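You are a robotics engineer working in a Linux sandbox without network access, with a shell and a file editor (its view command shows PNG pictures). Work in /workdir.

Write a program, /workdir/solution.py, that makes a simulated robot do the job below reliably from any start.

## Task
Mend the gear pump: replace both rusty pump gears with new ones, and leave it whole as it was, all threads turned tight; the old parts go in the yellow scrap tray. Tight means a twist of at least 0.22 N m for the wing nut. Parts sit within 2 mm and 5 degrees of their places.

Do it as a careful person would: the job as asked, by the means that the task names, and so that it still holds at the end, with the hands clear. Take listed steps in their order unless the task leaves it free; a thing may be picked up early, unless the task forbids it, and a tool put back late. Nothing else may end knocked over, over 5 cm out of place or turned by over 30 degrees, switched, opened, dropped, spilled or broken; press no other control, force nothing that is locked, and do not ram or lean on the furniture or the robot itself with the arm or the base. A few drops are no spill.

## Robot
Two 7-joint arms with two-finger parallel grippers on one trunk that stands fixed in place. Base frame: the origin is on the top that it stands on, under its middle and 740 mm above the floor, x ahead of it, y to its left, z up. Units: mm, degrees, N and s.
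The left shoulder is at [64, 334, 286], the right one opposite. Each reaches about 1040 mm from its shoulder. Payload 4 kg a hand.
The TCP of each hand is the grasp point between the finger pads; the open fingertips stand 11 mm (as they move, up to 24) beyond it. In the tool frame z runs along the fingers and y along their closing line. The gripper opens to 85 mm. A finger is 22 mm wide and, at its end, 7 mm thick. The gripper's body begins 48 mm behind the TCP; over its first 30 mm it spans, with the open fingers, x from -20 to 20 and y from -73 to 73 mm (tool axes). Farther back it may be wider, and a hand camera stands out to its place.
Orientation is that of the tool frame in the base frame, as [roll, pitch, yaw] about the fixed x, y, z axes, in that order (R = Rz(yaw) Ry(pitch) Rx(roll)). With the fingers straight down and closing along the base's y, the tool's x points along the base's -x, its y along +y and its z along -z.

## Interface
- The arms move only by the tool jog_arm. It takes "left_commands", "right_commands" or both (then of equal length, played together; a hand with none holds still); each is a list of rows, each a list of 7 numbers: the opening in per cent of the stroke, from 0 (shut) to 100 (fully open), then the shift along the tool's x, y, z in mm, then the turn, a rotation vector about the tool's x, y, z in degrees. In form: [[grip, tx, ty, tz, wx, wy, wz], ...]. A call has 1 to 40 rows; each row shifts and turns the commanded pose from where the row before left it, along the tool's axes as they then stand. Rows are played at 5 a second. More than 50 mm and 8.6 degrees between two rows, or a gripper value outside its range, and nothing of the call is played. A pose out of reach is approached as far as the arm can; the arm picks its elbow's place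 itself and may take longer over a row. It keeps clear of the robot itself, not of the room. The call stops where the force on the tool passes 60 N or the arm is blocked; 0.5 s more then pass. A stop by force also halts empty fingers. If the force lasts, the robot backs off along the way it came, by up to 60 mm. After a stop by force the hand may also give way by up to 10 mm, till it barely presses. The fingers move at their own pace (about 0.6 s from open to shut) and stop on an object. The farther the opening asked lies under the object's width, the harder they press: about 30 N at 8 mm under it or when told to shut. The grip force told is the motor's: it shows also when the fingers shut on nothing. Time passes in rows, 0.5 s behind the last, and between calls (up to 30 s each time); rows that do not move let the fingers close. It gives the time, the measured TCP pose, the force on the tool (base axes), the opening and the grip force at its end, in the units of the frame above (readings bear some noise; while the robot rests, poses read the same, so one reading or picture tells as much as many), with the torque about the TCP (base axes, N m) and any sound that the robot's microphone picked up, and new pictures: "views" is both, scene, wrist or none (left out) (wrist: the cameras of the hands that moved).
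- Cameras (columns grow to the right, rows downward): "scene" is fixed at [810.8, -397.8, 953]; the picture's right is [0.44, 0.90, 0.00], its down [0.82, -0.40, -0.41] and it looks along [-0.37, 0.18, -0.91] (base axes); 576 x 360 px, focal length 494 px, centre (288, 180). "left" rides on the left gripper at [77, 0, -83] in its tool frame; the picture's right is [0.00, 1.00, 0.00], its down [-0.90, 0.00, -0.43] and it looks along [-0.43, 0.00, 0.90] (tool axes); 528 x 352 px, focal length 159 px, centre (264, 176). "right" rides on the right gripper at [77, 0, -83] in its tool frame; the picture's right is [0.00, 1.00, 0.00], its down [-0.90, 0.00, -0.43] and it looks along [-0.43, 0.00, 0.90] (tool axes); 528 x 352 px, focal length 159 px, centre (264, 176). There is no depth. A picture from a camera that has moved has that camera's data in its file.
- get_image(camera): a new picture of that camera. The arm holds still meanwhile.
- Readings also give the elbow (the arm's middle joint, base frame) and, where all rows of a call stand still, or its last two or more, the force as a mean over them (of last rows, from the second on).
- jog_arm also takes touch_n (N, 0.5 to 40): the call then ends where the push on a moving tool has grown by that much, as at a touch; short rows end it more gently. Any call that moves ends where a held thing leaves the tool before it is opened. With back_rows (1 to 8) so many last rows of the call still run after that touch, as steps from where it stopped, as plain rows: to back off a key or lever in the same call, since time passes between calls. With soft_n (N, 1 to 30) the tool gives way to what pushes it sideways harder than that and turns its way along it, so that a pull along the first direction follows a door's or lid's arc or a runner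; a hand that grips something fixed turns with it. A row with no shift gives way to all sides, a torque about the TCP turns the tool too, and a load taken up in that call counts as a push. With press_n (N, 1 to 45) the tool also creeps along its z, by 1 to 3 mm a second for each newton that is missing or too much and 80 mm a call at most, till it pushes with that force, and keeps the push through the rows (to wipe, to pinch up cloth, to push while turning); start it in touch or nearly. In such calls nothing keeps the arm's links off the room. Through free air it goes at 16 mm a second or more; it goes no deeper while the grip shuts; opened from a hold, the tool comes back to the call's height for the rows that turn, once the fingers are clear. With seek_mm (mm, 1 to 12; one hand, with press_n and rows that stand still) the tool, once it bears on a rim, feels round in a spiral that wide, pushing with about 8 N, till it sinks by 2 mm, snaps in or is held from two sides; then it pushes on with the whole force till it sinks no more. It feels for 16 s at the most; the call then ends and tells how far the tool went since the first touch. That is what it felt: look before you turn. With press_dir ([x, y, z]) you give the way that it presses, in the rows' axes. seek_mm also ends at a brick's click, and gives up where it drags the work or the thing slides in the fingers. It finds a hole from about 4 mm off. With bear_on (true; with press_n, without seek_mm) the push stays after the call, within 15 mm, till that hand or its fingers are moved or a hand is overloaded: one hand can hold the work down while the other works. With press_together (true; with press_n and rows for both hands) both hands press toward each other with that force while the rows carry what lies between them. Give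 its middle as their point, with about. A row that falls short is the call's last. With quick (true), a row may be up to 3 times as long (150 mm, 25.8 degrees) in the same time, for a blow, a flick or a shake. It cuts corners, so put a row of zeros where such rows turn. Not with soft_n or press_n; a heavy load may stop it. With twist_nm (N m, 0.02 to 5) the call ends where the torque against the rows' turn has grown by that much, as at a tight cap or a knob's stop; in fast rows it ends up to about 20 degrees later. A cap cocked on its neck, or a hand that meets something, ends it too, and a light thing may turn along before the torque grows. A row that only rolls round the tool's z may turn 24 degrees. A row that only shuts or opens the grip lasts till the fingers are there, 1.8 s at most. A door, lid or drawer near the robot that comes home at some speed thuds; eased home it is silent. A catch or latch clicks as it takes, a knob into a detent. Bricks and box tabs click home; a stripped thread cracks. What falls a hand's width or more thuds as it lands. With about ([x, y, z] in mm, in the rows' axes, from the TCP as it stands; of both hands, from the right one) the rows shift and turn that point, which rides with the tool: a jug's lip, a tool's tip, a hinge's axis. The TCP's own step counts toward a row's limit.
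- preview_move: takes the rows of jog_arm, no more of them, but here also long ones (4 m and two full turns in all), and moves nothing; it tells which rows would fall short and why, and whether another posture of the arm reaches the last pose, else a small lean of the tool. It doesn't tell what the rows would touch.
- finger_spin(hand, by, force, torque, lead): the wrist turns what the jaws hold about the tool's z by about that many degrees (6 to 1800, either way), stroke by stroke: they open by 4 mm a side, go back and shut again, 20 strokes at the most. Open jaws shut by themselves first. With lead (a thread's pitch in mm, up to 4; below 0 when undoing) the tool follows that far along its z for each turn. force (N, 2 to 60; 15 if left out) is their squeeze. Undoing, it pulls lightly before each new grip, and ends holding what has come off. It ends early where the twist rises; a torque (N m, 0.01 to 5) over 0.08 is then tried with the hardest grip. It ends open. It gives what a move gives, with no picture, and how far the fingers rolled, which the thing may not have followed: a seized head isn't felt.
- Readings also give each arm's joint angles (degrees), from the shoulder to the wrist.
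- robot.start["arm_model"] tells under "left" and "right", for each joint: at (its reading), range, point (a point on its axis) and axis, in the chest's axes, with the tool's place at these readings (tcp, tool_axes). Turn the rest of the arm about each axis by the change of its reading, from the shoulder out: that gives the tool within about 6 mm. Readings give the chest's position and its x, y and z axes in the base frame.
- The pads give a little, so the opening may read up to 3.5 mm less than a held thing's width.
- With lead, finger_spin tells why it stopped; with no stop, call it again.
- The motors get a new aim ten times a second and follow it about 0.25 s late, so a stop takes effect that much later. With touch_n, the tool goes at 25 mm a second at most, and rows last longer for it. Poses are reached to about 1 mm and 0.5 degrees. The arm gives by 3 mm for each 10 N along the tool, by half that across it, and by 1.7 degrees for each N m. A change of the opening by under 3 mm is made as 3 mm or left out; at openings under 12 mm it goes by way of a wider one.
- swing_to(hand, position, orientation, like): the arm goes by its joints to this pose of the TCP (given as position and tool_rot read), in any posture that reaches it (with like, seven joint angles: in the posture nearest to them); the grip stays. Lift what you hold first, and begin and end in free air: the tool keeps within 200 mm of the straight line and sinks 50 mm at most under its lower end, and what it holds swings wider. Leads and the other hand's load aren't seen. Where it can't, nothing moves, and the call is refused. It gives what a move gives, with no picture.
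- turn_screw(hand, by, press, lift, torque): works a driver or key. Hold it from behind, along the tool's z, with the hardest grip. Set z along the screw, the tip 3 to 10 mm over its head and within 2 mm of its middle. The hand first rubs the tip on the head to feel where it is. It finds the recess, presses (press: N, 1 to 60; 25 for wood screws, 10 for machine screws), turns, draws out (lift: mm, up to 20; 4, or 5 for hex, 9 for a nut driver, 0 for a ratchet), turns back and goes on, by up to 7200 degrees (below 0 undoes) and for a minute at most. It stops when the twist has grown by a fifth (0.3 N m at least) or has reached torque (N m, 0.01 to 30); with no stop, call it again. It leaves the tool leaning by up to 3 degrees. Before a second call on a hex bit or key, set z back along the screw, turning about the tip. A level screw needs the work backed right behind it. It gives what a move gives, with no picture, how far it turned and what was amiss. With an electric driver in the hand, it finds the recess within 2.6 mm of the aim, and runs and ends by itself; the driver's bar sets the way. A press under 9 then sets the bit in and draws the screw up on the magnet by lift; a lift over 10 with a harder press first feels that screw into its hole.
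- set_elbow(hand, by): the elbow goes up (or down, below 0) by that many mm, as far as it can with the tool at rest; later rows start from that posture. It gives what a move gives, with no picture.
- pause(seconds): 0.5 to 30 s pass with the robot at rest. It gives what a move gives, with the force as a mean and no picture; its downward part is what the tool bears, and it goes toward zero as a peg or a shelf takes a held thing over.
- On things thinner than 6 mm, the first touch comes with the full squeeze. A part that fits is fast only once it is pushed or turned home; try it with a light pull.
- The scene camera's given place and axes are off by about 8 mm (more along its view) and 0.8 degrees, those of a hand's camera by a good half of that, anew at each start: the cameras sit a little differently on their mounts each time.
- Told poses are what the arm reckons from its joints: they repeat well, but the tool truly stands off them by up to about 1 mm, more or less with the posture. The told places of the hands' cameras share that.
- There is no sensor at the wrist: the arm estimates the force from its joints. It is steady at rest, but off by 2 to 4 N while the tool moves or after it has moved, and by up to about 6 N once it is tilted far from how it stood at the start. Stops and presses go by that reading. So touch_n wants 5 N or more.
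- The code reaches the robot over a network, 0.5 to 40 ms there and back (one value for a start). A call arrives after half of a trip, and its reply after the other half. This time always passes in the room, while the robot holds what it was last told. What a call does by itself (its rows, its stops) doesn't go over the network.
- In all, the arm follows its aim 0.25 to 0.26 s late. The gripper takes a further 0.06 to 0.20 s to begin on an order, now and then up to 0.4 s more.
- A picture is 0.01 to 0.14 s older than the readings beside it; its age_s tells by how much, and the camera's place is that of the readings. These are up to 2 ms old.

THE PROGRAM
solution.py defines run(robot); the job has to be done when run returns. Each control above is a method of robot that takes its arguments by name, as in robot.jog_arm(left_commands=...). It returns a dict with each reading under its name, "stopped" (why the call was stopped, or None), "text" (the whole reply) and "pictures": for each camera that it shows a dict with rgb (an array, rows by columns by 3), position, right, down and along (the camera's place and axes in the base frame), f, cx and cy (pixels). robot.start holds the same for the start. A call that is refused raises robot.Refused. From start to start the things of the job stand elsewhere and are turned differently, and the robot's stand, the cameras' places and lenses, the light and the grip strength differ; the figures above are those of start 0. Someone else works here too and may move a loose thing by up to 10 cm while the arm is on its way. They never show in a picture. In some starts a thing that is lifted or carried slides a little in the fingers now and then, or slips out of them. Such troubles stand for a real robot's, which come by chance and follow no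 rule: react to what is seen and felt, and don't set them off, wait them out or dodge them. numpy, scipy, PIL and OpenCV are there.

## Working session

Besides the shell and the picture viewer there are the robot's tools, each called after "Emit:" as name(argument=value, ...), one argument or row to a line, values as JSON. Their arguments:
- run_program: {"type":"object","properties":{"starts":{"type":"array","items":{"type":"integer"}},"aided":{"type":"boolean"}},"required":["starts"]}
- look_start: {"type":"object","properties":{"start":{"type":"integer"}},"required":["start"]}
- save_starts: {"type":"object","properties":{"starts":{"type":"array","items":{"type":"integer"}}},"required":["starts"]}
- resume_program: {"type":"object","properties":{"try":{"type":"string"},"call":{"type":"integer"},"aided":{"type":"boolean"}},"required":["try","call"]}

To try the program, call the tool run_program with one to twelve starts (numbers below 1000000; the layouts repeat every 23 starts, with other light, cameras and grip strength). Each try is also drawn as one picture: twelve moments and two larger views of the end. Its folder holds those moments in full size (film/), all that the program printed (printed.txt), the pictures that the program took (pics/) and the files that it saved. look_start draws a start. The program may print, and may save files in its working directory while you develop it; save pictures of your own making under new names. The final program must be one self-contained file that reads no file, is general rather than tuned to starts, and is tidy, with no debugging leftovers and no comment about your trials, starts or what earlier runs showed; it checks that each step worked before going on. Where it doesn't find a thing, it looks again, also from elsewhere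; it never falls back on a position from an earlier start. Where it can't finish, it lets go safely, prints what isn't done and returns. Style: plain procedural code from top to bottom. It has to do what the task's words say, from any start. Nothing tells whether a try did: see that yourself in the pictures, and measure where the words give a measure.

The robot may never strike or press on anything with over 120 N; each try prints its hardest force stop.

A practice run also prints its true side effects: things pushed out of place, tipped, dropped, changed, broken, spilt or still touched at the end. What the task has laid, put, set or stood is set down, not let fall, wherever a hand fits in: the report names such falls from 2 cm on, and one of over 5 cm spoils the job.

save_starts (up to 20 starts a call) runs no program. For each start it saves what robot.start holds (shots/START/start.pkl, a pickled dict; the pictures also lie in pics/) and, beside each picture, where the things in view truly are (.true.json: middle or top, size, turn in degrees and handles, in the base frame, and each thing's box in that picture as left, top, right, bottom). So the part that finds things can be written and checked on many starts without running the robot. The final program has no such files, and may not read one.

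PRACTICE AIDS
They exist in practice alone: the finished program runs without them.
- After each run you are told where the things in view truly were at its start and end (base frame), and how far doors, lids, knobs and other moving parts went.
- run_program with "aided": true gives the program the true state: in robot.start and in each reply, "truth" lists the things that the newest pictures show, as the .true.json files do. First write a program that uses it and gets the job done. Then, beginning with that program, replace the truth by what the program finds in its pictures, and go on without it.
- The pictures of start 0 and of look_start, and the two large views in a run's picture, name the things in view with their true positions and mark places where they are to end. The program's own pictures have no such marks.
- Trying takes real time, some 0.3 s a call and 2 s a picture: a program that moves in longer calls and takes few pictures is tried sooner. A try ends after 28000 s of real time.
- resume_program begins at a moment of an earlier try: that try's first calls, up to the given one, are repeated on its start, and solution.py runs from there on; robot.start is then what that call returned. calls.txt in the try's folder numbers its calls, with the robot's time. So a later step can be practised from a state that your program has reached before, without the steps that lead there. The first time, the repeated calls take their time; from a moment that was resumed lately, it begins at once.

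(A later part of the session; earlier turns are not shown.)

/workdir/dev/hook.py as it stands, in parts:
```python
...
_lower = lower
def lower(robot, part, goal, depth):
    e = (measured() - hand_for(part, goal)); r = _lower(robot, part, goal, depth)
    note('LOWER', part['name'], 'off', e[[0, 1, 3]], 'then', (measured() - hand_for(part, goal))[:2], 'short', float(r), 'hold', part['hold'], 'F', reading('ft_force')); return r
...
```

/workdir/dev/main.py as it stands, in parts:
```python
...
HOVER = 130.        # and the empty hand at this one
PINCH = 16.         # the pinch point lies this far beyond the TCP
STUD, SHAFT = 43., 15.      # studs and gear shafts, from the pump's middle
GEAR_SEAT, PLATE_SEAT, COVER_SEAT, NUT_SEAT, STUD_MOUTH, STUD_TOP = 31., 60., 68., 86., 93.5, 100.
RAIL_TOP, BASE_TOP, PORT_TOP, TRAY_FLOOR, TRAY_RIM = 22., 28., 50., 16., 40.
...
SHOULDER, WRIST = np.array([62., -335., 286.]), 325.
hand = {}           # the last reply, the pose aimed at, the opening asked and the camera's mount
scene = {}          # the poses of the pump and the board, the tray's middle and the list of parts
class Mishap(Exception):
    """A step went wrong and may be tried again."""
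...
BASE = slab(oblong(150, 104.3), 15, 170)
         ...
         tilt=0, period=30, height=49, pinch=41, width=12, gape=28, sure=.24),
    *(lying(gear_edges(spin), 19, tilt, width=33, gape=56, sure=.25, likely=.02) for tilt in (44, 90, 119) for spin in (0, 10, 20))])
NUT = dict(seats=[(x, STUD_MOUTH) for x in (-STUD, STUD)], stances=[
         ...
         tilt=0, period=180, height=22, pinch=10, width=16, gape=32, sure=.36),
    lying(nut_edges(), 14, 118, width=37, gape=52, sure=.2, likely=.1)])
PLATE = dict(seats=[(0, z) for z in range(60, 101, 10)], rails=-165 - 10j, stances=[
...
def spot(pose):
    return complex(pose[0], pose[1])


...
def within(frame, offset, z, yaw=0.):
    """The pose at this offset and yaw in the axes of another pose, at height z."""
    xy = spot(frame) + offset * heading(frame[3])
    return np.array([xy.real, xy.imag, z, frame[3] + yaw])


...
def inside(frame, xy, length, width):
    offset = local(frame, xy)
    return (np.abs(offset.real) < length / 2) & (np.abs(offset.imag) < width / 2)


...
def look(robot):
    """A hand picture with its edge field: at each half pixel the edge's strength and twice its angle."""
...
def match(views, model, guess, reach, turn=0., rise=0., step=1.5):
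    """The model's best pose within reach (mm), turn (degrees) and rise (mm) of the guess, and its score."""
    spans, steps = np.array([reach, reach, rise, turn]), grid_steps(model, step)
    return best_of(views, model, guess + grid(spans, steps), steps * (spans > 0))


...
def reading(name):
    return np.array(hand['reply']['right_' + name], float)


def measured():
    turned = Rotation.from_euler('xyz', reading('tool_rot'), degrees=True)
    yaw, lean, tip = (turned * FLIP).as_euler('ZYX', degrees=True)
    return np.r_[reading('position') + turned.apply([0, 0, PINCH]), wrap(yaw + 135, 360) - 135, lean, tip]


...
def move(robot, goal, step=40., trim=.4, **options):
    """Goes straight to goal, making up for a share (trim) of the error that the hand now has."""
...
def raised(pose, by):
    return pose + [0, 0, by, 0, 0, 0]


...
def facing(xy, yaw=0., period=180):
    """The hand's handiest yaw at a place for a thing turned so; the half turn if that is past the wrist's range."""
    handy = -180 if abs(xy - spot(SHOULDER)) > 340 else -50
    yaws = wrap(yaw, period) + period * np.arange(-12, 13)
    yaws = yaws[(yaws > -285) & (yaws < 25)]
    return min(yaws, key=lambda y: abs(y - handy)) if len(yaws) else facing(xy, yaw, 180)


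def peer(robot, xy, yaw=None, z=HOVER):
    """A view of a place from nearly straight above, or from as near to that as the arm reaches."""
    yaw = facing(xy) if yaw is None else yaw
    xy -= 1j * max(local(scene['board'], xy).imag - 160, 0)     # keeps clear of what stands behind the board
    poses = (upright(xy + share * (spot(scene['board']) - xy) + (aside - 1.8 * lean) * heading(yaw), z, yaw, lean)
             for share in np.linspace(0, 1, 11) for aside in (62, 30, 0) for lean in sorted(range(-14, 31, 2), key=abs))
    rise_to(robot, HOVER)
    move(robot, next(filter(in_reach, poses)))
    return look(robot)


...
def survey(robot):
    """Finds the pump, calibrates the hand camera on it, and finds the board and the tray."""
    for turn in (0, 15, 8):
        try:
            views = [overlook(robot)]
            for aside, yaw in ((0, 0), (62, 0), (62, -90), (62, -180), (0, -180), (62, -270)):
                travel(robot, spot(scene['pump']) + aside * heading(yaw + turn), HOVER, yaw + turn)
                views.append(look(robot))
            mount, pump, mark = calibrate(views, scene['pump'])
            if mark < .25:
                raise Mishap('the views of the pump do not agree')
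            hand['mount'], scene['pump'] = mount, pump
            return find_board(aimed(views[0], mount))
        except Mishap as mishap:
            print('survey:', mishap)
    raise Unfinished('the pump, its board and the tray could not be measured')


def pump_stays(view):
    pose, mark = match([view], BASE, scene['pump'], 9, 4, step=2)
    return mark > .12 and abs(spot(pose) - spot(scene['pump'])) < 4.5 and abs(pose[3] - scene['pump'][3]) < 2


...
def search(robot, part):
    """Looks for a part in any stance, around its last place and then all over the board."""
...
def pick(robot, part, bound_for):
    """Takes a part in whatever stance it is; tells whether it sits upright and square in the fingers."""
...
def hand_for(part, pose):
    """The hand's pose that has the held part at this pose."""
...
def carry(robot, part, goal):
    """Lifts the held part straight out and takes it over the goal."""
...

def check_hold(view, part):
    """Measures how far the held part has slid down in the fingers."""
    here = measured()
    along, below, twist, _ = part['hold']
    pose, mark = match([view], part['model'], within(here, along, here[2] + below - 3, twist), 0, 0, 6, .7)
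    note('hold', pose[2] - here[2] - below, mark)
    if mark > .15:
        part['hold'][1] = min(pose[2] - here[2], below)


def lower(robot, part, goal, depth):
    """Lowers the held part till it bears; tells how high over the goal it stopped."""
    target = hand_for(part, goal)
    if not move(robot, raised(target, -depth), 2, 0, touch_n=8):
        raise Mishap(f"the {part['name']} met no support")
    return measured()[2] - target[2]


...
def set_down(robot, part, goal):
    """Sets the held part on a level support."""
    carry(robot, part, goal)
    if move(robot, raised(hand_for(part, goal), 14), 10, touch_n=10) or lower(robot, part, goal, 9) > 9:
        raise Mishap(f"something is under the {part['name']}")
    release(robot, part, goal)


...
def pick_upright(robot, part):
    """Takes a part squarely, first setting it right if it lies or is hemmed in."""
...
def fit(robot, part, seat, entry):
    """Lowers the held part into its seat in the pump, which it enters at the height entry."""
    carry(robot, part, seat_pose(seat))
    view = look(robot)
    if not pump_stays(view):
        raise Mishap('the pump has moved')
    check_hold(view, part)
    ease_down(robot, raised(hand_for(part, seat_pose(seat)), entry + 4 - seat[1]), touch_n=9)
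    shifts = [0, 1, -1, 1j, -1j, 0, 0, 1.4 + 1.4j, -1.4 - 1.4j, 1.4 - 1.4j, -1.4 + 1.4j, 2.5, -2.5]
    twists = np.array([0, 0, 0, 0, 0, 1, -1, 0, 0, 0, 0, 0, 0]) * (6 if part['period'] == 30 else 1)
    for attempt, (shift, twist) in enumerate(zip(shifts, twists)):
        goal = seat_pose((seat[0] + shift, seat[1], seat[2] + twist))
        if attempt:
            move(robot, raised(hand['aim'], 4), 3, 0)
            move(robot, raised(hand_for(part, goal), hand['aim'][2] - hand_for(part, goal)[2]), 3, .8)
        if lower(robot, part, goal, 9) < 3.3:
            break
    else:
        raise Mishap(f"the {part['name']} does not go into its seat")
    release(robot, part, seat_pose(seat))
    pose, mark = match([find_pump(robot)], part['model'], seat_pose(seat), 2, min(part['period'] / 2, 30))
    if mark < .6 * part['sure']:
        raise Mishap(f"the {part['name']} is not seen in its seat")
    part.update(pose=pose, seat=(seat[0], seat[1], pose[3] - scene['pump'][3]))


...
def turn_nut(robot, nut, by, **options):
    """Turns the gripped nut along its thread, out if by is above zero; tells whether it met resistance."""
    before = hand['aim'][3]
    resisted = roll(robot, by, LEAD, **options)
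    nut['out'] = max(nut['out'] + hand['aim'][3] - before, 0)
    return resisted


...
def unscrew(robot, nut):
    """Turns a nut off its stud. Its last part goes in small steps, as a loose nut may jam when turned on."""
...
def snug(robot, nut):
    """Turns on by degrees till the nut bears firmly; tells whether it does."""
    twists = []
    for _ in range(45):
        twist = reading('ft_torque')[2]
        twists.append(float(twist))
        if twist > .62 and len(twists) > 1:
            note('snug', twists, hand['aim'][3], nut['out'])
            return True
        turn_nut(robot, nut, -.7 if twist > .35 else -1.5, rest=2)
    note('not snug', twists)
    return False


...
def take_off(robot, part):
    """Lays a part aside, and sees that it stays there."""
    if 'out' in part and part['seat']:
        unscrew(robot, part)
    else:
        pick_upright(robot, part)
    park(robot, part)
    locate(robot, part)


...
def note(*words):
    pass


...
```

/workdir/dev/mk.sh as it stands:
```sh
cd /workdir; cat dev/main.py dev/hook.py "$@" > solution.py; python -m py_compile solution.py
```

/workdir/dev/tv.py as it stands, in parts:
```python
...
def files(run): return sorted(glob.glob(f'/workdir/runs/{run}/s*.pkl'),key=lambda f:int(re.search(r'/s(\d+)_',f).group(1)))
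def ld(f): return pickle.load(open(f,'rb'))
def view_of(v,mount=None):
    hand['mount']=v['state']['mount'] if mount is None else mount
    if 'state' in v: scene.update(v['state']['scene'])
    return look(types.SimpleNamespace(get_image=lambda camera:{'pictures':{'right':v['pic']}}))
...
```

```bash
cd /workdir && python - <<'E'
s=open('dev/main.py').read()
def rep(a,b):
    global s
    assert s.count(a)==1,(s.count(a),a)
    s=s.replace(a,b)
i=s.index('def check_hold'); j=s.index('def lower')
s=s[:i]+'''def check_hold(view, part):
    """Measures how far the held part's top has slid down in the fingers, and allows for it."""
    here, heights = measured(), part['model'][:, 0, 2]
    along, below, twist, _ = part['hold']
    gripped = within(here, along, here[2] + below, twist)
    pose, mark = match([view], part['model'][heights > heights.max() - 12], gripped - [0, 0, 7, 0], 0, 0, 10, .5)
    note('hold', pose[2] - gripped[2], mark)
    slide = max(gripped[2] - pose[2], 0) if mark > .27 else 0
    part['hold'][1] -= slide
    return slide


'''+s[j:]
rep('''    """Sets the held part on a level support."""
    carry(robot, part, goal)
    if move(robot, raised(hand_for(part, goal), 14), 10, touch_n=10) or lower(robot, part, goal, 9) > 9:''',
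'''    """Sets the held part on a level support, which it meets early if it has slid in the fingers."""
    carry(robot, part, goal)
    if move(robot, raised(hand_for(part, goal), 21), 10, touch_n=10) or lower(robot, part, goal, 12) > 18:''')
rep('''    check_hold(view, part)
    ease_down''','''    if check_hold(view, part) > 6:
        raise Mishap(f"the {part['name']} has slid in the fingers")
    ease_down''')
rep('''        if lower(robot, part, goal, 9) < 3.3:
            break''','''        short = lower(robot, part, goal, 9)
        if short < 3.3 or short - check_hold(look(robot), part) < 3.3:
            break''')
rep('''        twist = reading('ft_torque')[2]
        twists.append(float(twist))
        if twist > .62 and len(twists) > 1:
            note('snug', twists, hand['aim'][3], nut['out'])
            return True
        turn_nut(robot, nut, -.7 if twist > .35 else -1.5, rest=2)
''','''        turn_nut(robot, nut, -.7 if twists[-1] > .35 else -1.5, rest=2)
        twists.append(reading('ft_torque')[2])
        if np.mean(twists[-3:]) > .52:
            note('snug', np.round(twists, 2).tolist(), hand['aim'][3], nut['out'])
            return True
''')
rep("    twists = []\n","    twists = [0., 0.]\n")
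rep('''        unscrew(robot, part)
    else:
        pick_upright(robot, part)''','''        unscrew(robot, part)
    else:
        pick(robot, part, spot(scene['pump']))''')
open('dev/main.py','w').write(s)
E
sh dev/mk.sh; sed -n '/505.9/,/563.7/p' runs/024_start1021/log.txt | cut -c1-160
```

```text
 505.9 s045 pick gear  [ 626.9 -342.4   17.7   21.8] 0.05  
 505.9 !! recover new gear [ 621.8 -340.7   74.7 -188.3    0.1    0. ] 29.0
 510.4 s046 find_pump body O [ 475.  -182.9   12.     0.6] 0.65  
 513.1 s047 scan gear  [ 686.  -204.8   12.     2.9] 0.17  
 519.8 s051 EXAMINE (531-321j) 90 [ 526.3 -315.2   12.   165.7] 0.12 None
 527.6 s052 pick gear 90 [ 523.3 -313.4    7.7  165.7] 0.18  
 560.3 s054 sight gear  [ 475.  -290.4   12.    -4.5] 0.16  
 561.5 s055 scan gear  [ 476.1 -294.4   12.    10.5] 0.64  
 562.6 s056 scan gear  [ 476.  -294.3   12.    10.5] 0.65  
 563.7 s057 sight gear  [ 476.4 -294.8   12.    10.5] 0.63  
```

Emit:
run_program(
  starts=[1019,1023,1024,1025,1026,1027],
)

```text
start 1019: the program ran to its end; ended at 1114 s after 746 calls; force stops 0; side effects: none; picture: runs/025_start1019/film.png
truly, at the start (base frame, mm): new pump gear middle [565.0, -319.0, 37.0], turned -135.0 degrees; new pump gear middle [716.0, -343.0, 37.0], turned -15.0 degrees; bronze wear plate middle [475.0, -183.0, 64.0], turned 0.0 degrees; red pump cover middle [475.0, -183.0, 79.0], turned 0.0 degrees; wing nut middle [432.0, -183.0, 97.0], turned 0.0 degrees; wing nut middle [518.0, -183.0, 97.0], turned 0.0 degrees; scrap top [690.0, -140.0, 16.0], turned 0.0 degrees; gear pump leaflet middle [492.0, 117.0, 133.0], turned -13.0 degrees; red pump body middle [475.0, -183.0, 56.0], turned 0.0 degrees; yellow scrap tray middle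 [690.0, -140.0, 26.0], turned 0.0 degrees; gear pump job board middle [475.0, -195.0, 11.0], turned 0.0 degrees
truly, at the end (base frame, mm): new pump gear middle [460.0, -183.0, 56.0], turned 120.0 degrees; new pump gear middle [490.0, -183.0, 56.0], turned -45.0 degrees; bronze wear plate middle [475.0, -183.0, 64.0], turned -1.0 degrees; red pump cover middle [475.0, -183.0, 79.0], turned 0.0 degrees; wing nut middle [432.0, -183.0, 97.0], turned -25.0 degrees; wing nut middle [518.0, -183.0, 97.0], turned -18.0 degrees; rusty pump gear middle [646.0, -156.0, 41.0], turned 0.0 degrees; rusty pump gear middle [653.0, -110.0, 41.0], turned 15.0 degrees; scrap top [690.0, -140.0, 16.0], turned 0.0 degrees; red pump body middle [475.0, -183.0, 56.0], turned 0.0 degrees; gear pump job board middle [475.0, -195.0, 11.0], turned 0.0 degrees; yellow scrap tray middle [690.0, -140.0, 26.0], turned 0.0 degrees; gear pump leaflet middle [492.0, 117.0, 133.0], turned -13.0 degrees
new gear: the new gear has moved
new gear: the new gear has moved
new gear: the new gear has moved
The pump is mended.
t 1114.2

start 1023: the program ran to its end; ended at 1004 s after 690 calls; force stops 0; side effects: none; picture: runs/025_start1023/film.png
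truly, at the start (base frame, mm): new pump gear middle [720.0, -330.0, 37.0], turned -41.0 degrees; new pump gear middle [631.0, -291.0, 37.0], turned 131.0 degrees; bronze wear plate middle [525.0, -183.0, 64.0], turned 0.0 degrees; red pump cover middle [525.0, -183.0, 79.0], turned 0.0 degrees; wing nut middle [482.0, -183.0, 97.0], turned 0.0 degrees; wing nut middle [568.0, -183.0, 97.0], turned 0.0 degrees; scrap top [740.0, -140.0, 16.0], turned 0.0 degrees; gear pump leaflet middle [583.0, 109.0, 133.0], turned 4.0 degrees; red pump body middle [525.0, -183.0, 56.0], turned 0.0 degrees; gear pump job board middle [525.0, -195.0, 11.0], turned 0.0 degrees; yellow scrap tray middle [740.0, -140.0, 26.0], turned 0.0 degrees
truly, at the end (base frame, mm): new pump gear middle [539.0, -184.0, 56.0], turned -16.0 degrees; new pump gear middle [509.0, -184.0, 56.0], turned 122.0 degrees; bronze wear plate middle [524.0, -183.0, 64.0], turned -1.0 degrees; red pump cover middle [524.0, -184.0, 79.0], turned 0.0 degrees; wing nut middle [481.0, -183.0, 97.0], turned -37.0 degrees; wing nut middle [567.0, -183.0, 97.0], turned -34.0 degrees; rusty pump gear middle [695.0, -170.0, 41.0], turned 0.0 degrees; rusty pump gear middle [694.0, -120.0, 41.0], turned 15.0 degrees; scrap top [740.0, -140.0, 16.0], turned 0.0 degrees; red pump body middle [524.0, -183.0, 56.0], turned 0.0 degrees; gear pump job board middle [525.0, -195.0, 11.0], turned 0.0 degrees; yellow scrap tray middle [740.0, -140.0, 26.0], turned 0.0 degrees; gear pump leaflet middle [583.0, 109.0, 133.0], turned 4.0 degrees
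cover: the pump has moved
The pump is mended.
t 1003.8

start 1024: the program ran to its end; ended at 993 s after 677 calls; force stops 0; side effects: none; picture: runs/025_start1024/film.png
truly, at the start (base frame, mm): new pump gear middle [503.0, -332.0, 37.0], turned -175.0 degrees; new pump gear middle [592.0, -256.0, 37.0], turned -128.0 degrees; bronze wear plate middle [475.0, -183.0, 64.0], turned 0.0 degrees; red pump cover middle [475.0, -183.0, 79.0], turned 0.0 degrees; wing nut middle [432.0, -183.0, 97.0], turned 0.0 degrees; wing nut middle [518.0, -183.0, 97.0], turned 0.0 degrees; scrap top [690.0, -140.0, 16.0], turned 0.0 degrees; gear pump leaflet middle [510.0, 108.0, 133.0], turned 7.0 degrees; red pump body middle [475.0, -183.0, 56.0], turned 0.0 degrees; yellow scrap tray middle [690.0, -140.0, 26.0], turned 0.0 degrees; gear pump job board middle [475.0, -195.0, 11.0], turned 0.0 degrees
truly, at the end (base frame, mm): new pump gear middle [490.0, -183.0, 56.0], turned 166.0 degrees; new pump gear middle [460.0, -184.0, 56.0], turned -121.0 degrees; bronze wear plate middle [475.0, -184.0, 64.0], turned 0.0 degrees; red pump cover middle [476.0, -184.0, 79.0], turned 0.0 degrees; wing nut middle [432.0, -184.0, 97.0], turned -35.0 degrees; wing nut middle [518.0, -183.0, 97.0], turned -41.0 degrees; rusty pump gear middle [646.0, -149.0, 41.0], turned 1.0 degrees; rusty pump gear middle [687.0, -169.0, 41.0], turned 15.0 degrees; scrap top [690.0, -140.0, 16.0], turned 0.0 degrees; red pump body middle [475.0, -184.0, 56.0], turned 0.0 degrees; gear pump job board middle [475.0, -195.0, 11.0], turned 0.0 degrees; yellow scrap tray middle [690.0, -140.0, 26.0], turned 0.0 degrees; gear pump leaflet middle [510.0, 108.0, 133.0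], turned 7.0 degrees
The pump is mended.
t 993.1

start 1025: the program ran to its end; ended at 1033 s after 700 calls; force stops 0; side effects: none; picture: runs/025_start1025/film.png
truly, at the start (base frame, mm): new pump gear middle [351.0, -185.0, 37.0], turned -152.0 degrees; new pump gear middle [502.0, -295.0, 37.0], turned 136.0 degrees; bronze wear plate middle [475.0, -183.0, 64.0], turned 0.0 degrees; red pump cover middle [475.0, -183.0, 79.0], turned 0.0 degrees; wing nut middle [432.0, -183.0, 97.0], turned 0.0 degrees; wing nut middle [518.0, -183.0, 97.0], turned 0.0 degrees; scrap top [690.0, -140.0, 16.0], turned 0.0 degrees; gear pump leaflet middle [408.0, 78.0, 133.0], turned 0.0 degrees; red pump body middle [475.0, -183.0, 56.0], turned 0.0 degrees; gear pump job board middle [475.0, -195.0, 11.0], turned 0.0 degrees
truly, at the end (base frame, mm): new pump gear middle [489.0, -184.0, 56.0], turned 75.0 degrees; new pump gear middle [459.0, -184.0, 56.0], turned 151.0 degrees; bronze wear plate middle [474.0, -184.0, 64.0], turned 0.0 degrees; red pump cover middle [474.0, -184.0, 79.0], turned 0.0 degrees; wing nut middle [432.0, -184.0, 97.0], turned -39.0 degrees; wing nut middle [518.0, -184.0, 97.0], turned -27.0 degrees; rusty pump gear middle [646.0, -145.0, 41.0], turned 0.0 degrees; rusty pump gear middle [690.0, -169.0, 41.0], turned 15.0 degrees; scrap top [690.0, -140.0, 16.0], turned 0.0 degrees; red pump body middle [475.0, -184.0, 56.0], turned 0.0 degrees; gear pump job board middle [475.0, -195.0, 11.0], turned 0.0 degrees; gear pump leaflet middle [408.0, 78.0, 133.0], turned 0.0 degrees; yellow scrap tray middle [690.0, -140.0, 26.0], turned 0.0 degrees
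new gear: stopped in row 1 (right hand): the held thing left the tool; the commanded pose is now the measured one
new gear: stopped in row 6 (right hand): the held thing left the tool; the commanded pose is now the measured one
The pump is mended.
t 1032.9

start 1026: the program ran to its end; ended at 954 s after 641 calls; force stops 0; side effects: none; picture: runs/025_start1026/film.png
truly, at the start (base frame, mm): new pump gear middle [486.0, -297.0, 37.0], turned -28.0 degrees; new pump gear middle [756.0, -298.0, 37.0], turned 156.0 degrees; bronze wear plate middle [475.0, -183.0, 64.0], turned 0.0 degrees; red pump cover middle [475.0, -183.0, 79.0], turned 0.0 degrees; wing nut middle [432.0, -183.0, 97.0], turned 0.0 degrees; wing nut middle [518.0, -183.0, 97.0], turned 0.0 degrees; scrap top [690.0, -140.0, 16.0], turned 0.0 degrees; gear pump leaflet middle [419.0, 114.0, 133.0], turned -12.0 degrees; red pump body middle [475.0, -183.0, 56.0], turned 0.0 degrees; yellow scrap tray middle [690.0, -140.0, 26.0], turned 0.0 degrees; gear pump job board middle [475.0, -195.0, 11.0], turned 0.0 degrees
truly, at the end (base frame, mm): new pump gear middle [459.0, -184.0, 56.0], turned -30.0 degrees; new pump gear middle [489.0, -184.0, 56.0], turned 136.0 degrees; bronze wear plate middle [474.0, -184.0, 64.0], turned 0.0 degrees; red pump cover middle [475.0, -184.0, 79.0], turned 0.0 degrees; wing nut middle [431.0, -184.0, 97.0], turned -42.0 degrees; wing nut middle [517.0, -183.0, 97.0], turned -40.0 degrees; rusty pump gear middle [646.0, -156.0, 41.0], turned 1.0 degrees; rusty pump gear middle [668.0, -113.0, 41.0], turned 15.0 degrees; scrap top [690.0, -140.0, 16.0], turned 0.0 degrees; red pump body middle [474.0, -184.0, 56.0], turned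 0.0 degrees; gear pump job board middle [475.0, -195.0, 11.0], turned 0.0 degrees; yellow scrap tray middle [690.0, -140.0, 26.0], turned 0.0 degrees; gear pump leaflet middle [419.0, 114.0, 133.0], turned -12.0 degrees
The pump is mended.
t 953.9

start 1027: the program ran to its end; ended at 980 s after 652 calls; force stops 0; side effects: none; picture: runs/025_start1027/film.png
truly, at the start (base frame, mm): new pump gear middle [499.0, -305.0, 37.0], turned -63.0 degrees; new pump gear middle [769.0, -238.0, 37.0], turned -2.0 degrees; bronze wear plate middle [475.0, -183.0, 64.0], turned 0.0 degrees; red pump cover middle [475.0, -183.0, 79.0], turned 0.0 degrees; wing nut middle [432.0, -183.0, 97.0], turned 0.0 degrees; wing nut middle [518.0, -183.0, 97.0], turned 0.0 degrees; scrap top [690.0, -140.0, 16.0], turned 0.0 degrees; gear pump leaflet middle [406.0, 123.0, 133.0], turned 14.0 degrees; red pump body middle [475.0, -183.0, 56.0], turned 0.0 degrees; gear pump job board middle [475.0, -195.0, 11.0], turned 0.0 degrees; yellow scrap tray middle [690.0, -140.0, 26.0], turned 0.0 degrees
truly, at the end (base frame, mm): new pump gear middle [460.0, -183.0, 56.0], turned -60.0 degrees; new pump gear middle [489.0, -183.0, 56.0], turned -15.0 degrees; bronze wear plate middle [475.0, -183.0, 64.0], turned 0.0 degrees; red pump cover middle [475.0, -183.0, 79.0], turned 0.0 degrees; wing nut middle [431.0, -183.0, 97.0], turned -39.0 degrees; wing nut middle [517.0, -183.0, 97.0], turned -35.0 degrees; rusty pump gear middle [645.0, -143.0, 41.0], turned -1.0 degrees; rusty pump gear middle [689.0, -164.0, 41.0], turned 14.0 degrees; scrap top [690.0, -140.0, 16.0], turned 0.0 degrees; red pump body middle [474.0, -183.0, 56.0], turned 0.0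 degrees; gear pump job board middle [475.0, -195.0, 11.0], turned 0.0 degrees; yellow scrap tray middle [690.0, -140.0, 26.0], turned 0.0 degrees; gear pump leaflet middle [406.0, 123.0, 133.0], turned 14.0 degrees
The pump is mended.
t 980.1
```

```bash
cd /workdir; for r in 1019 1023 1024 1025 1026 1027; do echo == $r; grep -E "cal|!!|snug|tight|free|not snug|EXAM" runs/025_start$r/log.txt | cut -c1-170; grep LOWER runs/025_start$r/log.txt | sed 's/.*short \([-0-9.]*\).*/\1/' | tr '\n' ' '; echo; grep -E " hold " runs/025_start$r/log.txt | grep -v LOWER | awk '{printf "%s/%s ", $3,$4}'; echo; done
```

```text
== 1019
  35.6 cal [-0.42, 3.53, 2.46, -0.01, -0.47, -0.05] [474.67, -182.67, 12.0, 0.05] 0.45
 171.5 free at 2186.0
 320.3 free at 2166.0
 479.3 !! recover new gear [ 564.8 -319.7   75.  -165.5   -0.1    0.2] 28.9
 492.6 s047 EXAMINE (445-362j) 90 [ 449.8 -343.6    0.    -0.3] -0.22 None
 503.3 s051 EXAMINE (629-312j) 90 [ 634.9 -311.8   12.     2.4] 0.18 None
 514.9 !! recover new gear [ 634.9 -311.2   57.8    2.5    0.2    0.3] 55.9
 531.6 s058 EXAMINE (640-312j) 90 [ 634.7 -311.9   12.     5.3] 0.13 None
 543.0 !! recover new gear [ 634.4 -312.2   57.6    5.3    0.1    0.1] 55.9
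 561.0 s065 EXAMINE (639-310j) 90 [ 634.6 -311.6   12.     4.5] 0.14 None
 913.4 snug [0.0, 0.0, 0.33, 0.39, 0.36, 0.39, 0.46, 0.47, 0.45, 0.56, 0.46, 0.61] -52.2 0
 920.0 tight [ 432.  -182.7   87.8  -24.4] 0.51
1108.4 snug [0.0, 0.0, 0.28, 0.31, 0.23, 0.27, 0.14, -0.07, 0.17, 0.18, 0.29, 0.34, 0.32, 0.34, 0.23, 0.13, 0.19, 0.14, 0.19, 0.42, 0.37, 0.38, 0.35, 0.19, 0.37, 0.22, 0.
1112.7 tight [ 517.6 -182.7   84.8  -18.1] 0.5
0.1 -0.5 0.1 -0.1 0.2 -0.3 -0.2 -0.0 0.2 0.3 -0.02 5.2 5.9 0.3 
0.34/0.63 0.56/0.68 0.79/0.41 0.89/0.46 -0.11/0.54 0.83/0.6 0.09/0.61 0.42/0.61 
== 1023
  27.2 cal [5.59, 2.41, -6.15, 0.38, -0.18, -0.18] [524.81, -183.03, 12.0, -0.15] 0.56
 172.6 free at 2186.0
 318.1 free at 2206.0
 596.2 !! recover cover [ 523.4 -184.7  121.8 -180.5    0.3    0.1] 50.0
 812.5 snug [0.0, 0.0, 0.09, 0.05, 0.16, 0.44, 0.14, 0.45, 0.26, 0.52, 0.25, 0.58, 0.36, 0.6, 0.37, 0.62] -67.0 0
 818.7 tight [ 481.  -183.8   87.2  -36.9] 0.6
 996.1 snug [0.0, 0.0, 0.03, 0.27, 0.23, 0.22, 0.37, 0.42, 0.33, 0.46, 0.57, 0.38, 0.45, 0.64, 0.3, 0.71] -64.6 0
1002.3 tight [ 566.8 -184.1   84.6  -34.4] 0.58
-0.1 -0.3 -0.5 -0.3 -0.0 -0.1 9.35 9.25 9.05 9.15 -0.32 0.1 0.2 0.3 0.6 0.5 0.3 
-0.06/0.76 0.08/0.76 0.08/0.71 0.04/0.72 -0.57/0.73 1.03/0.82 0.55/0.49 0.64/0.63 0.39/0.54 1.41/0.65 
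== 1024
  36.0 cal [2.5, -1.07, 0.57, -0.06, 0.24, -0.03] [474.98, -183.84, 12.0, 0.05] 0.5
 172.6 free at 2186.0
 319.7 free at 2186.0
 801.6 snug [0.0, 0.0, 0.06, 0.14, -0.11, 0.05, 0.27, 0.24, 0.21, 0.49, 0.26, 0.41, 0.42, 0.48, 0.54, 0.55] -64.6 0
 807.7 tight [ 432.6 -185.3   87.9  -35.9] 0.54
 985.8 snug [0.0, 0.0, 0.11, 0.12, 0.38, 0.2, 0.44, 0.3, 0.29, 0.28, 0.17, 0.28, 0.66, 0.46, 0.7] -71.2 0
 991.6 tight [ 519.  -184.7   84.9  -40.9] 0.58
0.1 0.6 -0.5 -0.6 0.2 0.4 -0.3 -0.1 18.1 19.0 20.2 23.6 26.0 25.7 14.0 15.2 0.7 0.4 0.4 0.3 
0.47/0.68 0.5/0.76 1.38/0.48 1.44/0.43 1.64/0.38 1.36/0.43 1.5/0.43 1.48/0.44 1.44/0.42 1.14/0.39 1.44/0.37 1.95/0.51 1.63/0.59 0.55/0.6 
== 1025
  36.3 cal [-4.71, -3.5, -5.62, 0.72, 0.26, 0.38] [474.45, -182.94, 12.0, -0.07] 0.58
  76.0 !! recover new gear [ 474.1  -78.3  154.9 -179.6   -0.     0.1] 0.0
  90.6 !! recover new gear [ 477.2  -78.5   83.  -176.5   -0.1   -0. ] 0.0
 252.5 free at 2206.0
 401.0 free at 2206.0
 853.0 snug [0.0, 0.0, 0.39, 0.36, 0.38, 0.62, 0.72] -68.5 0
 859.0 tight [ 431.3 -183.8   87.8  -39.5] 0.59
1025.0 snug [0.0, 0.0, 0.09, -0.15, 0.35, 0.7, 0.66] -55.5 0
1031.4 tight [ 517.3 -183.5   83.9  -27.6] 0.67
-0.1 0.0 -0.7 0.2 -0.1 -0.2 -0.3 -0.11 -0.2 0.1 0.2 1.58 0.4 
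-0.01/0.66 0.04/0.83 0.81/0.52 0.96/0.58 -3.52/0.54 1.41/0.6 
== 1026
  36.0 cal [3.54, -2.2, -7.53, 0.16, 0.07, 0.67] [474.48, -184.04, 12.0, -0.32] 0.46
 175.2 free at 2206.0
 320.9 free at 2206.0
 772.9 snug [0.0, 0.0, 0.3, 0.36, 0.51, 0.31, 0.54, 0.69, 0.75] -71.8 0
 778.9 tight [ 431.6 -184.1   87.5  -41.8] 0.54
 946.5 snug [0.0, 0.0, 0.07, 0.22, 0.26, 0.41, 0.43, 0.65, 0.46, 0.7] -70.5 0
 952.4 tight [ 517.3 -183.9   83.7  -40.5] 0.55
0.3 0.0 -0.0 0.1 -0.7 -0.6 -0.94 0.14 0.2 0.1 0.77 0.49 
-1.14/0.63 -0.56/0.76 0.2/0.4 0.83/0.51 -0.03/0.6 -0.11/0.62 
== 1027
  27.8 cal [-2.17, 2.77, -10.9, 0.16, -0.17, 0.12] [474.81, -182.74, 12.0, 0.4] 0.45
 164.9 free at 2186.0
 318.5 free at 2186.0
 786.2 snug [0.0, 0.0, 0.08, 0.13, 0.25, 0.38, 0.1, 0.21, 0.51, 0.46, 0.36, 0.56, 0.39, 0.5, 0.63, 0.6] -67.9 0
 792.2 tight [ 431.6 -183.4   88.   -38.4] 0.53
 972.4 snug [0.0, 0.0, 0.03, 0.3, 0.09, 0.18, 0.25, 0.21, 0.42, 0.16, 0.21, 0.61, 0.35, 0.43, 0.26, 0.27, 0.47, 0.34, 0.78] -64.1 0
 978.6 tight [ 517.6 -182.4   84.7  -34.2] 0.52
0.4 -0.6 -0.1 -0.4 -0.1 -0.2 -0.1 0.0 0.6 0.6 -0.26 0.4 
0.61/0.63 1.12/0.61 0.07/0.39 0.28/0.48 -0.36/0.55 1.22/0.61 
```

```bash
cd /workdir && echo 1024; sed -n '/put_in wear/,/put_in cover/p' runs/025_start1024/log.txt | grep -v " hold [-0-9]" | grep -v check_hold | cut -c1-190; grep -E "body O" runs/025_start1024/log.txt | cut -c1-100; echo 1023;  sed -n '/put_in cover/,/put_in wing/p' runs/025_start1023/log.txt | cut -c1-150 | head -12; grep -E "LOWER new" runs/025_start1023/log.txt | cut -c1-150; echo 1025; sed -n '/take_off new/,/take_off wing/p' runs/025_start1025/log.txt | cut -c1-190; grep snug runs/025_start1019/log.txt | tail -1 | cut -c150-
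```

```text
1024
 525.4 == put_in wear plate
 526.3 s048 find_pump body O [ 474.8 -183.8   12.     0.7] 0.62  
 531.8 s049 sight plate  [ 310.  -207.    22.     0.3] 0.67  
 537.2 s050 pick plate  [ 310.4 -206.6   23.4    0.3] 0.49  
 554.2 LOWER wear plate off [0.1 0.1 0.1] then [-0.1 -0.2] short 18.1 hold [ 0.5 -4.8 -0.   0. ] F [-0.6  0.7 -4.8]
 557.2 LOWER wear plate off [-1.1 -0.5 -0.1] then [-1.  -0.5] short 19.0 hold [ 0.5 -4.8 -0.   0. ] F [-3.7 -1.3 -4. ]
 560.2 LOWER wear plate off [ 0.8 -0.4 -0.1] then [ 1.  -0.3] short 20.2 hold [ 0.5 -4.8 -0.   0. ] F [-3.5 -1.4 -3.4]
 563.2 LOWER wear plate off [-0.4 -1.1  0.1] then [-0.  -0.9] short 23.6 hold [ 0.5 -4.8 -0.   0. ] F [-3.6 -3.2 -5.7]
 566.1 LOWER wear plate off [-0.1  1.2 -0. ] then [0.1 1.1] short 26.0 hold [ 0.5 -4.8 -0.   0. ] F [-4.1 -1.4 -6.6]
 569.3 LOWER wear plate off [-0.2 -0.5 -0.2] then [-0.1 -0.6] short 25.7 hold [ 0.5 -4.8 -0.   0. ] F [-4.5 -0.4 -4.1]
 573.7 LOWER wear plate off [ 0.  -0.4  0.9] then [ 0.2 -0.1] short 14.0 hold [ 0.5 -4.8 -0.   0. ] F [-2.6 -2.  -4.4]
 576.7 LOWER wear plate off [-1.4 -1.3 -0.1] then [-1.7 -1.5] short 15.2 hold [ 0.5 -4.8 -0.   0. ] F [-2.4 -2.2 -4.1]
 581.6 LOWER wear plate off [ 0.5  0.4 -0.1] then [0.2 0.7] short 0.7 hold [ 0.5 -4.8 -0.   0. ] F [-1.1  1.3 -3.6]
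 590.8 s060 find_pump body O [ 475.2 -183.9   12.     0.7] 0.29  
 590.8 s060 fit plate  [ 474.5 -184.    60.     1.1] 0.54  
 590.8 == put_in cover
 407.9 s028 find_pump body O [ 475.  -183.7   12.     0.7] 0.65  
 437.2 s033 find_pump body O [ 475.  -184.1   12.     0.7] 0.65  
 466.5 s038 find_pump body O [ 475.  -183.9   12.     0.6] 0.65  
 495.5 s042 find_pump body O [ 474.8 -183.8   12.     0.6] 0.64  
 496.4 s043 find_pump body O [ 474.9 -183.8   12.     0.6] 0.64  
 525.4 s047 find_pump body O [ 474.5 -184.    12.     0.7] 0.62  
 526.3 s048 find_pump body O [ 474.8 -183.8   12.     0.7] 0.62  
 590.8 s060 find_pump body O [ 475.2 -183.9   12.     0.7] 0.29  
1023
 577.6 == put_in cover
 578.6 s058 find_pump body S [ 524.4 -183.8   12.    -0. ] 0.66  
 580.3 s059 sight cover  [ 358.4 -119.5   22.    -0.6] 0.58  
 585.1 s060 pick cover  [ 358.7 -119.2   22.5   -0.6] 0.55  
 596.2 !! recover cover [ 523.4 -184.7  121.8 -180.5    0.3    0.1] 50.0
 606.0 LOWER cover off [ 0.2 -0.5 -0.1] then [ 0.3 -0.6] short 0.3 hold [-0.8 -7.7  0.3  0. ] F [ 2.   0.6 -2. ]
 611.7 s062 find_pump body S [ 524.1 -184.5   12.    -0. ] 0.66  
 613.4 s063 sight cover  [ 359.8 -120.6   22.    -0. ] 0.57  
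 617.9 s064 pick cover  [ 359.6 -120.4   22.4   -0. ] 0.55  
 628.8 hold 0.64 0.63
 637.1 LOWER cover off [ 0.3 -0.6 -0.2] then [0.1 0.1] short 0.6 hold [-0.9 -8.7 -0.   0. ] F [ 0.9 -0.7 -1.9]
 641.6 s066 find_pump body S [ 524.2 -182.5   12.     0.4] 0.68  
 485.8 LOWER new gear off [ 0.2 -0.1  0.3] then [-0.5  0.4] short 9.35 hold [  0.6 -40.6   0.    0. ] F [1.7 1.8 0.6]
 489.2 LOWER new gear off [-0.6  0.5 -0.1] then [-0.8  0.5] short 9.25 hold [  0.6 -40.6   0.    0. ] F [-0.3  3.6  0.4]
 492.6 LOWER new gear off [ 0.7  0.3 -0.4] then [0.7 0.2] short 9.05 hold [  0.6 -40.6   0.    0. ] F [ 2.3  3.8 -0.1]
 496.1 LOWER new gear off [-0.2 -0.9  0.2] then [ 0.  -0.7] short 9.15 hold [  0.6 -40.6   0.    0. ] F [ 2.4  1.3 -1.4]
 500.4 LOWER new gear off [-0.   1.2 -0.1] then [0.1 1.2] short -0.32 hold [  0.6 -41.1   0.    0. ] F [ 0.5  2.9 -1.2]
 532.4 LOWER new gear off [ 0.2 -0.4 -0.3] then [-0.3 -0.1] short 0.1 hold [  0.1 -41.7  -0.2   0. ] F [-0.3  0.1  0.7]
1025
  57.8 == take_off new gear
  58.6 s016 sight gear  [ 350.3 -185.2   12.    -2.2] 0.66  
  62.9 s017 pick gear  [ 351.2 -186.7    9.8   -2.2] 0.42  
  74.6   jog carry-move [474.5, -78.2, 172.0] [-1.9, -1.9, 0.5] 0.02 8.1 ['heard: thud']
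  75.6   jog set_down-move [474.1, -78.3, 170.9] [-2.5, -1.9, 1.4] 0.1 0.0 ['stopped in row 1 (right hand): the held thing left the tool; the commanded pose is now the measured one']
  76.0 !! recover new gear [ 474.1  -78.3  154.9 -179.6   -0.     0.1] 0.0
  78.7 s019 scan gear  [477.8 -78.1  12.    3.4] 0.67  
  79.8 s020 scan gear  [477.4 -78.5  12.    3.6] 0.62  
  80.6 s021 sight gear  [477.6 -78.3  12.    3.4] 0.66  
  84.3 s022 pick gear  [478.3 -78.1  14.    3.4] 0.62  
  89.1   jog rise_to-move [477.2, -78.5, 99.0] [-2.6, -0.6, -1.4] -0.08 0.0 ['stopped in row 6 (right hand): the held thing left the tool; the commanded pose is now the measured one']
  90.6 !! recover new gear [ 477.2  -78.5   83.  -176.5   -0.1   -0. ] 0.0
  94.9 s023 scan gear  [477.8 -78.2  12.    3.8] 0.69  
  96.0 s024 scan gear  [477.6 -78.3  12.    4. ] 0.66  
  96.8 s025 sight gear  [477.4 -78.5  12.    4. ] 0.65  
 100.5 s026 pick gear  [478.  -78.4  13.1   4. ] 0.63  
 118.1 LOWER new gear off [-0.3 -0.2 -0.1] then [0.2 0.4] short -0.1 hold [  0.1 -40.7   0.1   0. ] F [-0.6 -1.5  0.9]
 123.0 s028 sight gear  [473.9 -78.8  12.    0. ] 0.64  
 123.0 == take_off wing nut
 0.19, 0.37, 0.22, 0.3, 0.41, 0.18, 0.65, 0.39, 0.45, 0.53, 0.75] -225.6 0
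```

```bash
cd /workdir/dev && cat > p19.py <<'E'
from tv import *
import sys
R=[]
for run in sys.argv[1:]:
  for f in files(run):
    v=ld(f); nm=f.split('/')[-1]
    if not re.search(r'put_in-fit|come_to_nut\.|-pick\.',nm): continue
    w=view_of(v); hand['reply']=v['r']
    if not inside(scene['pump'],np.array([spot(measured())]),110,30)[0]: continue
    P=[p for p in v['state']['scene']['parts'] if p.get('hold') is not None]
    pose, mark = match([w], BASE, scene['pump'], 9, 4, step=2)
    p0,m0=match([w],BASE,scene['pump'],2,1,step=1.5)
    far=max(match([w],BASE,scene['pump']+np.r_[d.real,d.imag,0,0],2,1,step=1.5)[1] for d in (10,-10,10j,-10j,25+25j,-25-25j,25-25j,-25+25j,60,60j,-60,-60j))
    R.append((m0-mark,run[-4:],nm[:22],P[0]['name'] if P else '-',round(measured()[3]),f"{mark:.2f} d {abs(spot(pose)-spot(scene['pump'])):.1f} yaw {pose[3]-scene['pump'][3]:.1f} | near {m0:.2f} far {far:.2f}",m0))
print(len(R))
for r in sorted(R)[:8]: print(*r[1:-1])
print()
for r in sorted(R,key=lambda r:r[-1])[:10]: print(*r[1:-1])
E
python p19.py 025_start1019 025_start1023 025_start1024 025_start1025 025_start1026 025_start1027 024_start1021 024_start1022
```

```text
127
1026 s024_take_off-pick.pkl - -180 0.42 d 3.4 yaw -0.1 | near 0.41 far 0.28
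1026 s027_take_off-pick.pkl - -180 0.42 d 3.3 yaw 0.1 | near 0.40 far 0.28
1019 s083_put_in-fit.pkl wear plate 0 0.26 d 2.5 yaw 1.7 | near 0.25 far 0.20
1023 s020_unscrew-come_to_n - -180 0.44 d 2.3 yaw -0.3 | near 0.44 far 0.34
1023 s061_put_in-fit.pkl cover -180 0.37 d 3.1 yaw -2.2 | near 0.37 far 0.35
1024 s041_put_in-fit.pkl new gear -180 0.42 d 2.2 yaw -0.1 | near 0.42 far 0.28
1023 s043_put_in-fit.pkl new gear -180 0.43 d 2.6 yaw 0.0 | near 0.43 far 0.28
1024 s029_throw_out-pick.pk - -179 0.37 d 2.2 yaw -0.1 | near 0.37 far 0.26

1019 s083_put_in-fit.pkl wear plate 0 0.26 d 2.5 yaw 1.7 | near 0.25 far 0.20
1019 s103_put_in-fit.pkl wing nut -180 0.30 d 3.0 yaw 0.1 | near 0.30 far 0.25
1027 s035_throw_out-pick.pk - -179 0.30 d 3.2 yaw 0.2 | near 0.30 far 0.25
1019 s035_throw_out-pick.pk - -180 0.31 d 0.4 yaw -0.3 | near 0.31 far 0.24
1019 s030_throw_out-pick.pk - -180 0.31 d 2.2 yaw -0.1 | near 0.31 far 0.22
1019 s102_put_in-fit.pkl wing nut -180 0.32 d 2.3 yaw 0.0 | near 0.32 far 0.24
1026 s057_put_in-fit.pkl cover 0 0.33 d 0.9 yaw -0.7 | near 0.33 far 0.23
1024 s053_put_in-fit.pkl wear plate 1 0.33 d 0.5 yaw -0.1 | near 0.33 far 0.23
1026 s052_put_in-fit.pkl wear plate 0 0.33 d 0.1 yaw 0.1 | near 0.33 far 0.24
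1019 s088_put_in-fit.pkl cover 0 0.33 d 0.3 yaw -0.7 | near 0.33 far 0.26
```

```bash
cd /workdir && cp dev/main.py dev/main_v5.py && python - <<'E'
s=open('dev/main.py').read()
def rep(a,b):
    global s
    assert s.count(a)==1,(s.count(a),a)
    s=s.replace(a,b)
rep("width=33, gape=56, sure=.25, likely=.02","width=33, gape=56, sure=.15, likely=.02")
rep("width=37, gape=52, sure=.2, likely=.1","width=37, gape=52, sure=.2, likely=.08")
rep("abs(spot(pose) - spot(scene['pump'])) < 4.5 and abs(pose[3] - scene['pump'][3]) < 2","abs(spot(pose) - spot(scene['pump'])) < 6 and abs(pose[3] - scene['pump'][3]) < 3.5")
rep("handy = -180 if abs(xy - spot(SHOULDER)) > 340 else -50","handy = -180 if abs(xy - NADIR - spot(SHOULDER)) > 215 else -50")
rep("for aside in (62, 30, 0) for lean","for aside in (NADIR, NADIR / 2, 0) for lean")
rep("((0, 0), (62, 0), (62, -90), (62, -180), (0, -180), (62, -270))","((0, 0), (NADIR, 0), (NADIR, -90), (NADIR, -180), (0, -180), (NADIR, -270))")
rep("PINCH = 16.         # the pinch point lies this far beyond the TCP\n","PINCH = 16.         # the pinch point lies this far beyond the TCP\nNADIR = 62.         # the hand stands this far beside a thing to have its camera over it\n")
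rep("def lower(robot, part, goal, depth):","def lower(robot, part, goal, depth, force=8):")
rep("raised(target, -depth), 2, 0, touch_n=8)","raised(target, -depth), 2, 0, touch_n=force)")
rep('''        short = lower(robot, part, goal, 9)
''','''        short = lower(robot, part, goal, 9)
        if 'rails' in part and 3.3 < short < entry - seat[1] - 8:       # it is on the studs, but binds
            short = lower(robot, part, goal, 9, 15)
''')
open('dev/main.py','w').write(s)
h=open('dev/hook.py').read()
h=h.replace("def lower(robot, part, goal, depth):","def lower(robot, part, goal, depth, *f):").replace("_lower(robot, part, goal, depth)","_lower(robot, part, goal, depth, *f)")
open('dev/hook.py','w').write(h)
E
cat > dev/sum.sh <<'E'
cd /workdir; for d in runs/$1_*; do echo == $d; grep -E "cal|!!|not snug|EXAM|thud" $d/log.txt | cut -c1-130; grep -E " snug" $d/log.txt | sed 's/\[.*,\(.*,.*,.*\)\]/\1/' | tr '\n' ' '; echo; grep LOWER $d/log.txt | sed 's/.*LOWER \([a-z]* *[a-z]*\) off.*short \([-0-9.]*\).*/\1:\2/; s/wing nut/N/; s/new gear/G/; s/rusty gear/R/; s/wear plate/P/; s/cover */C/' | tr '\n' ' '; echo; done
E
sh dev/mk.sh
```

```text
(no output)
```

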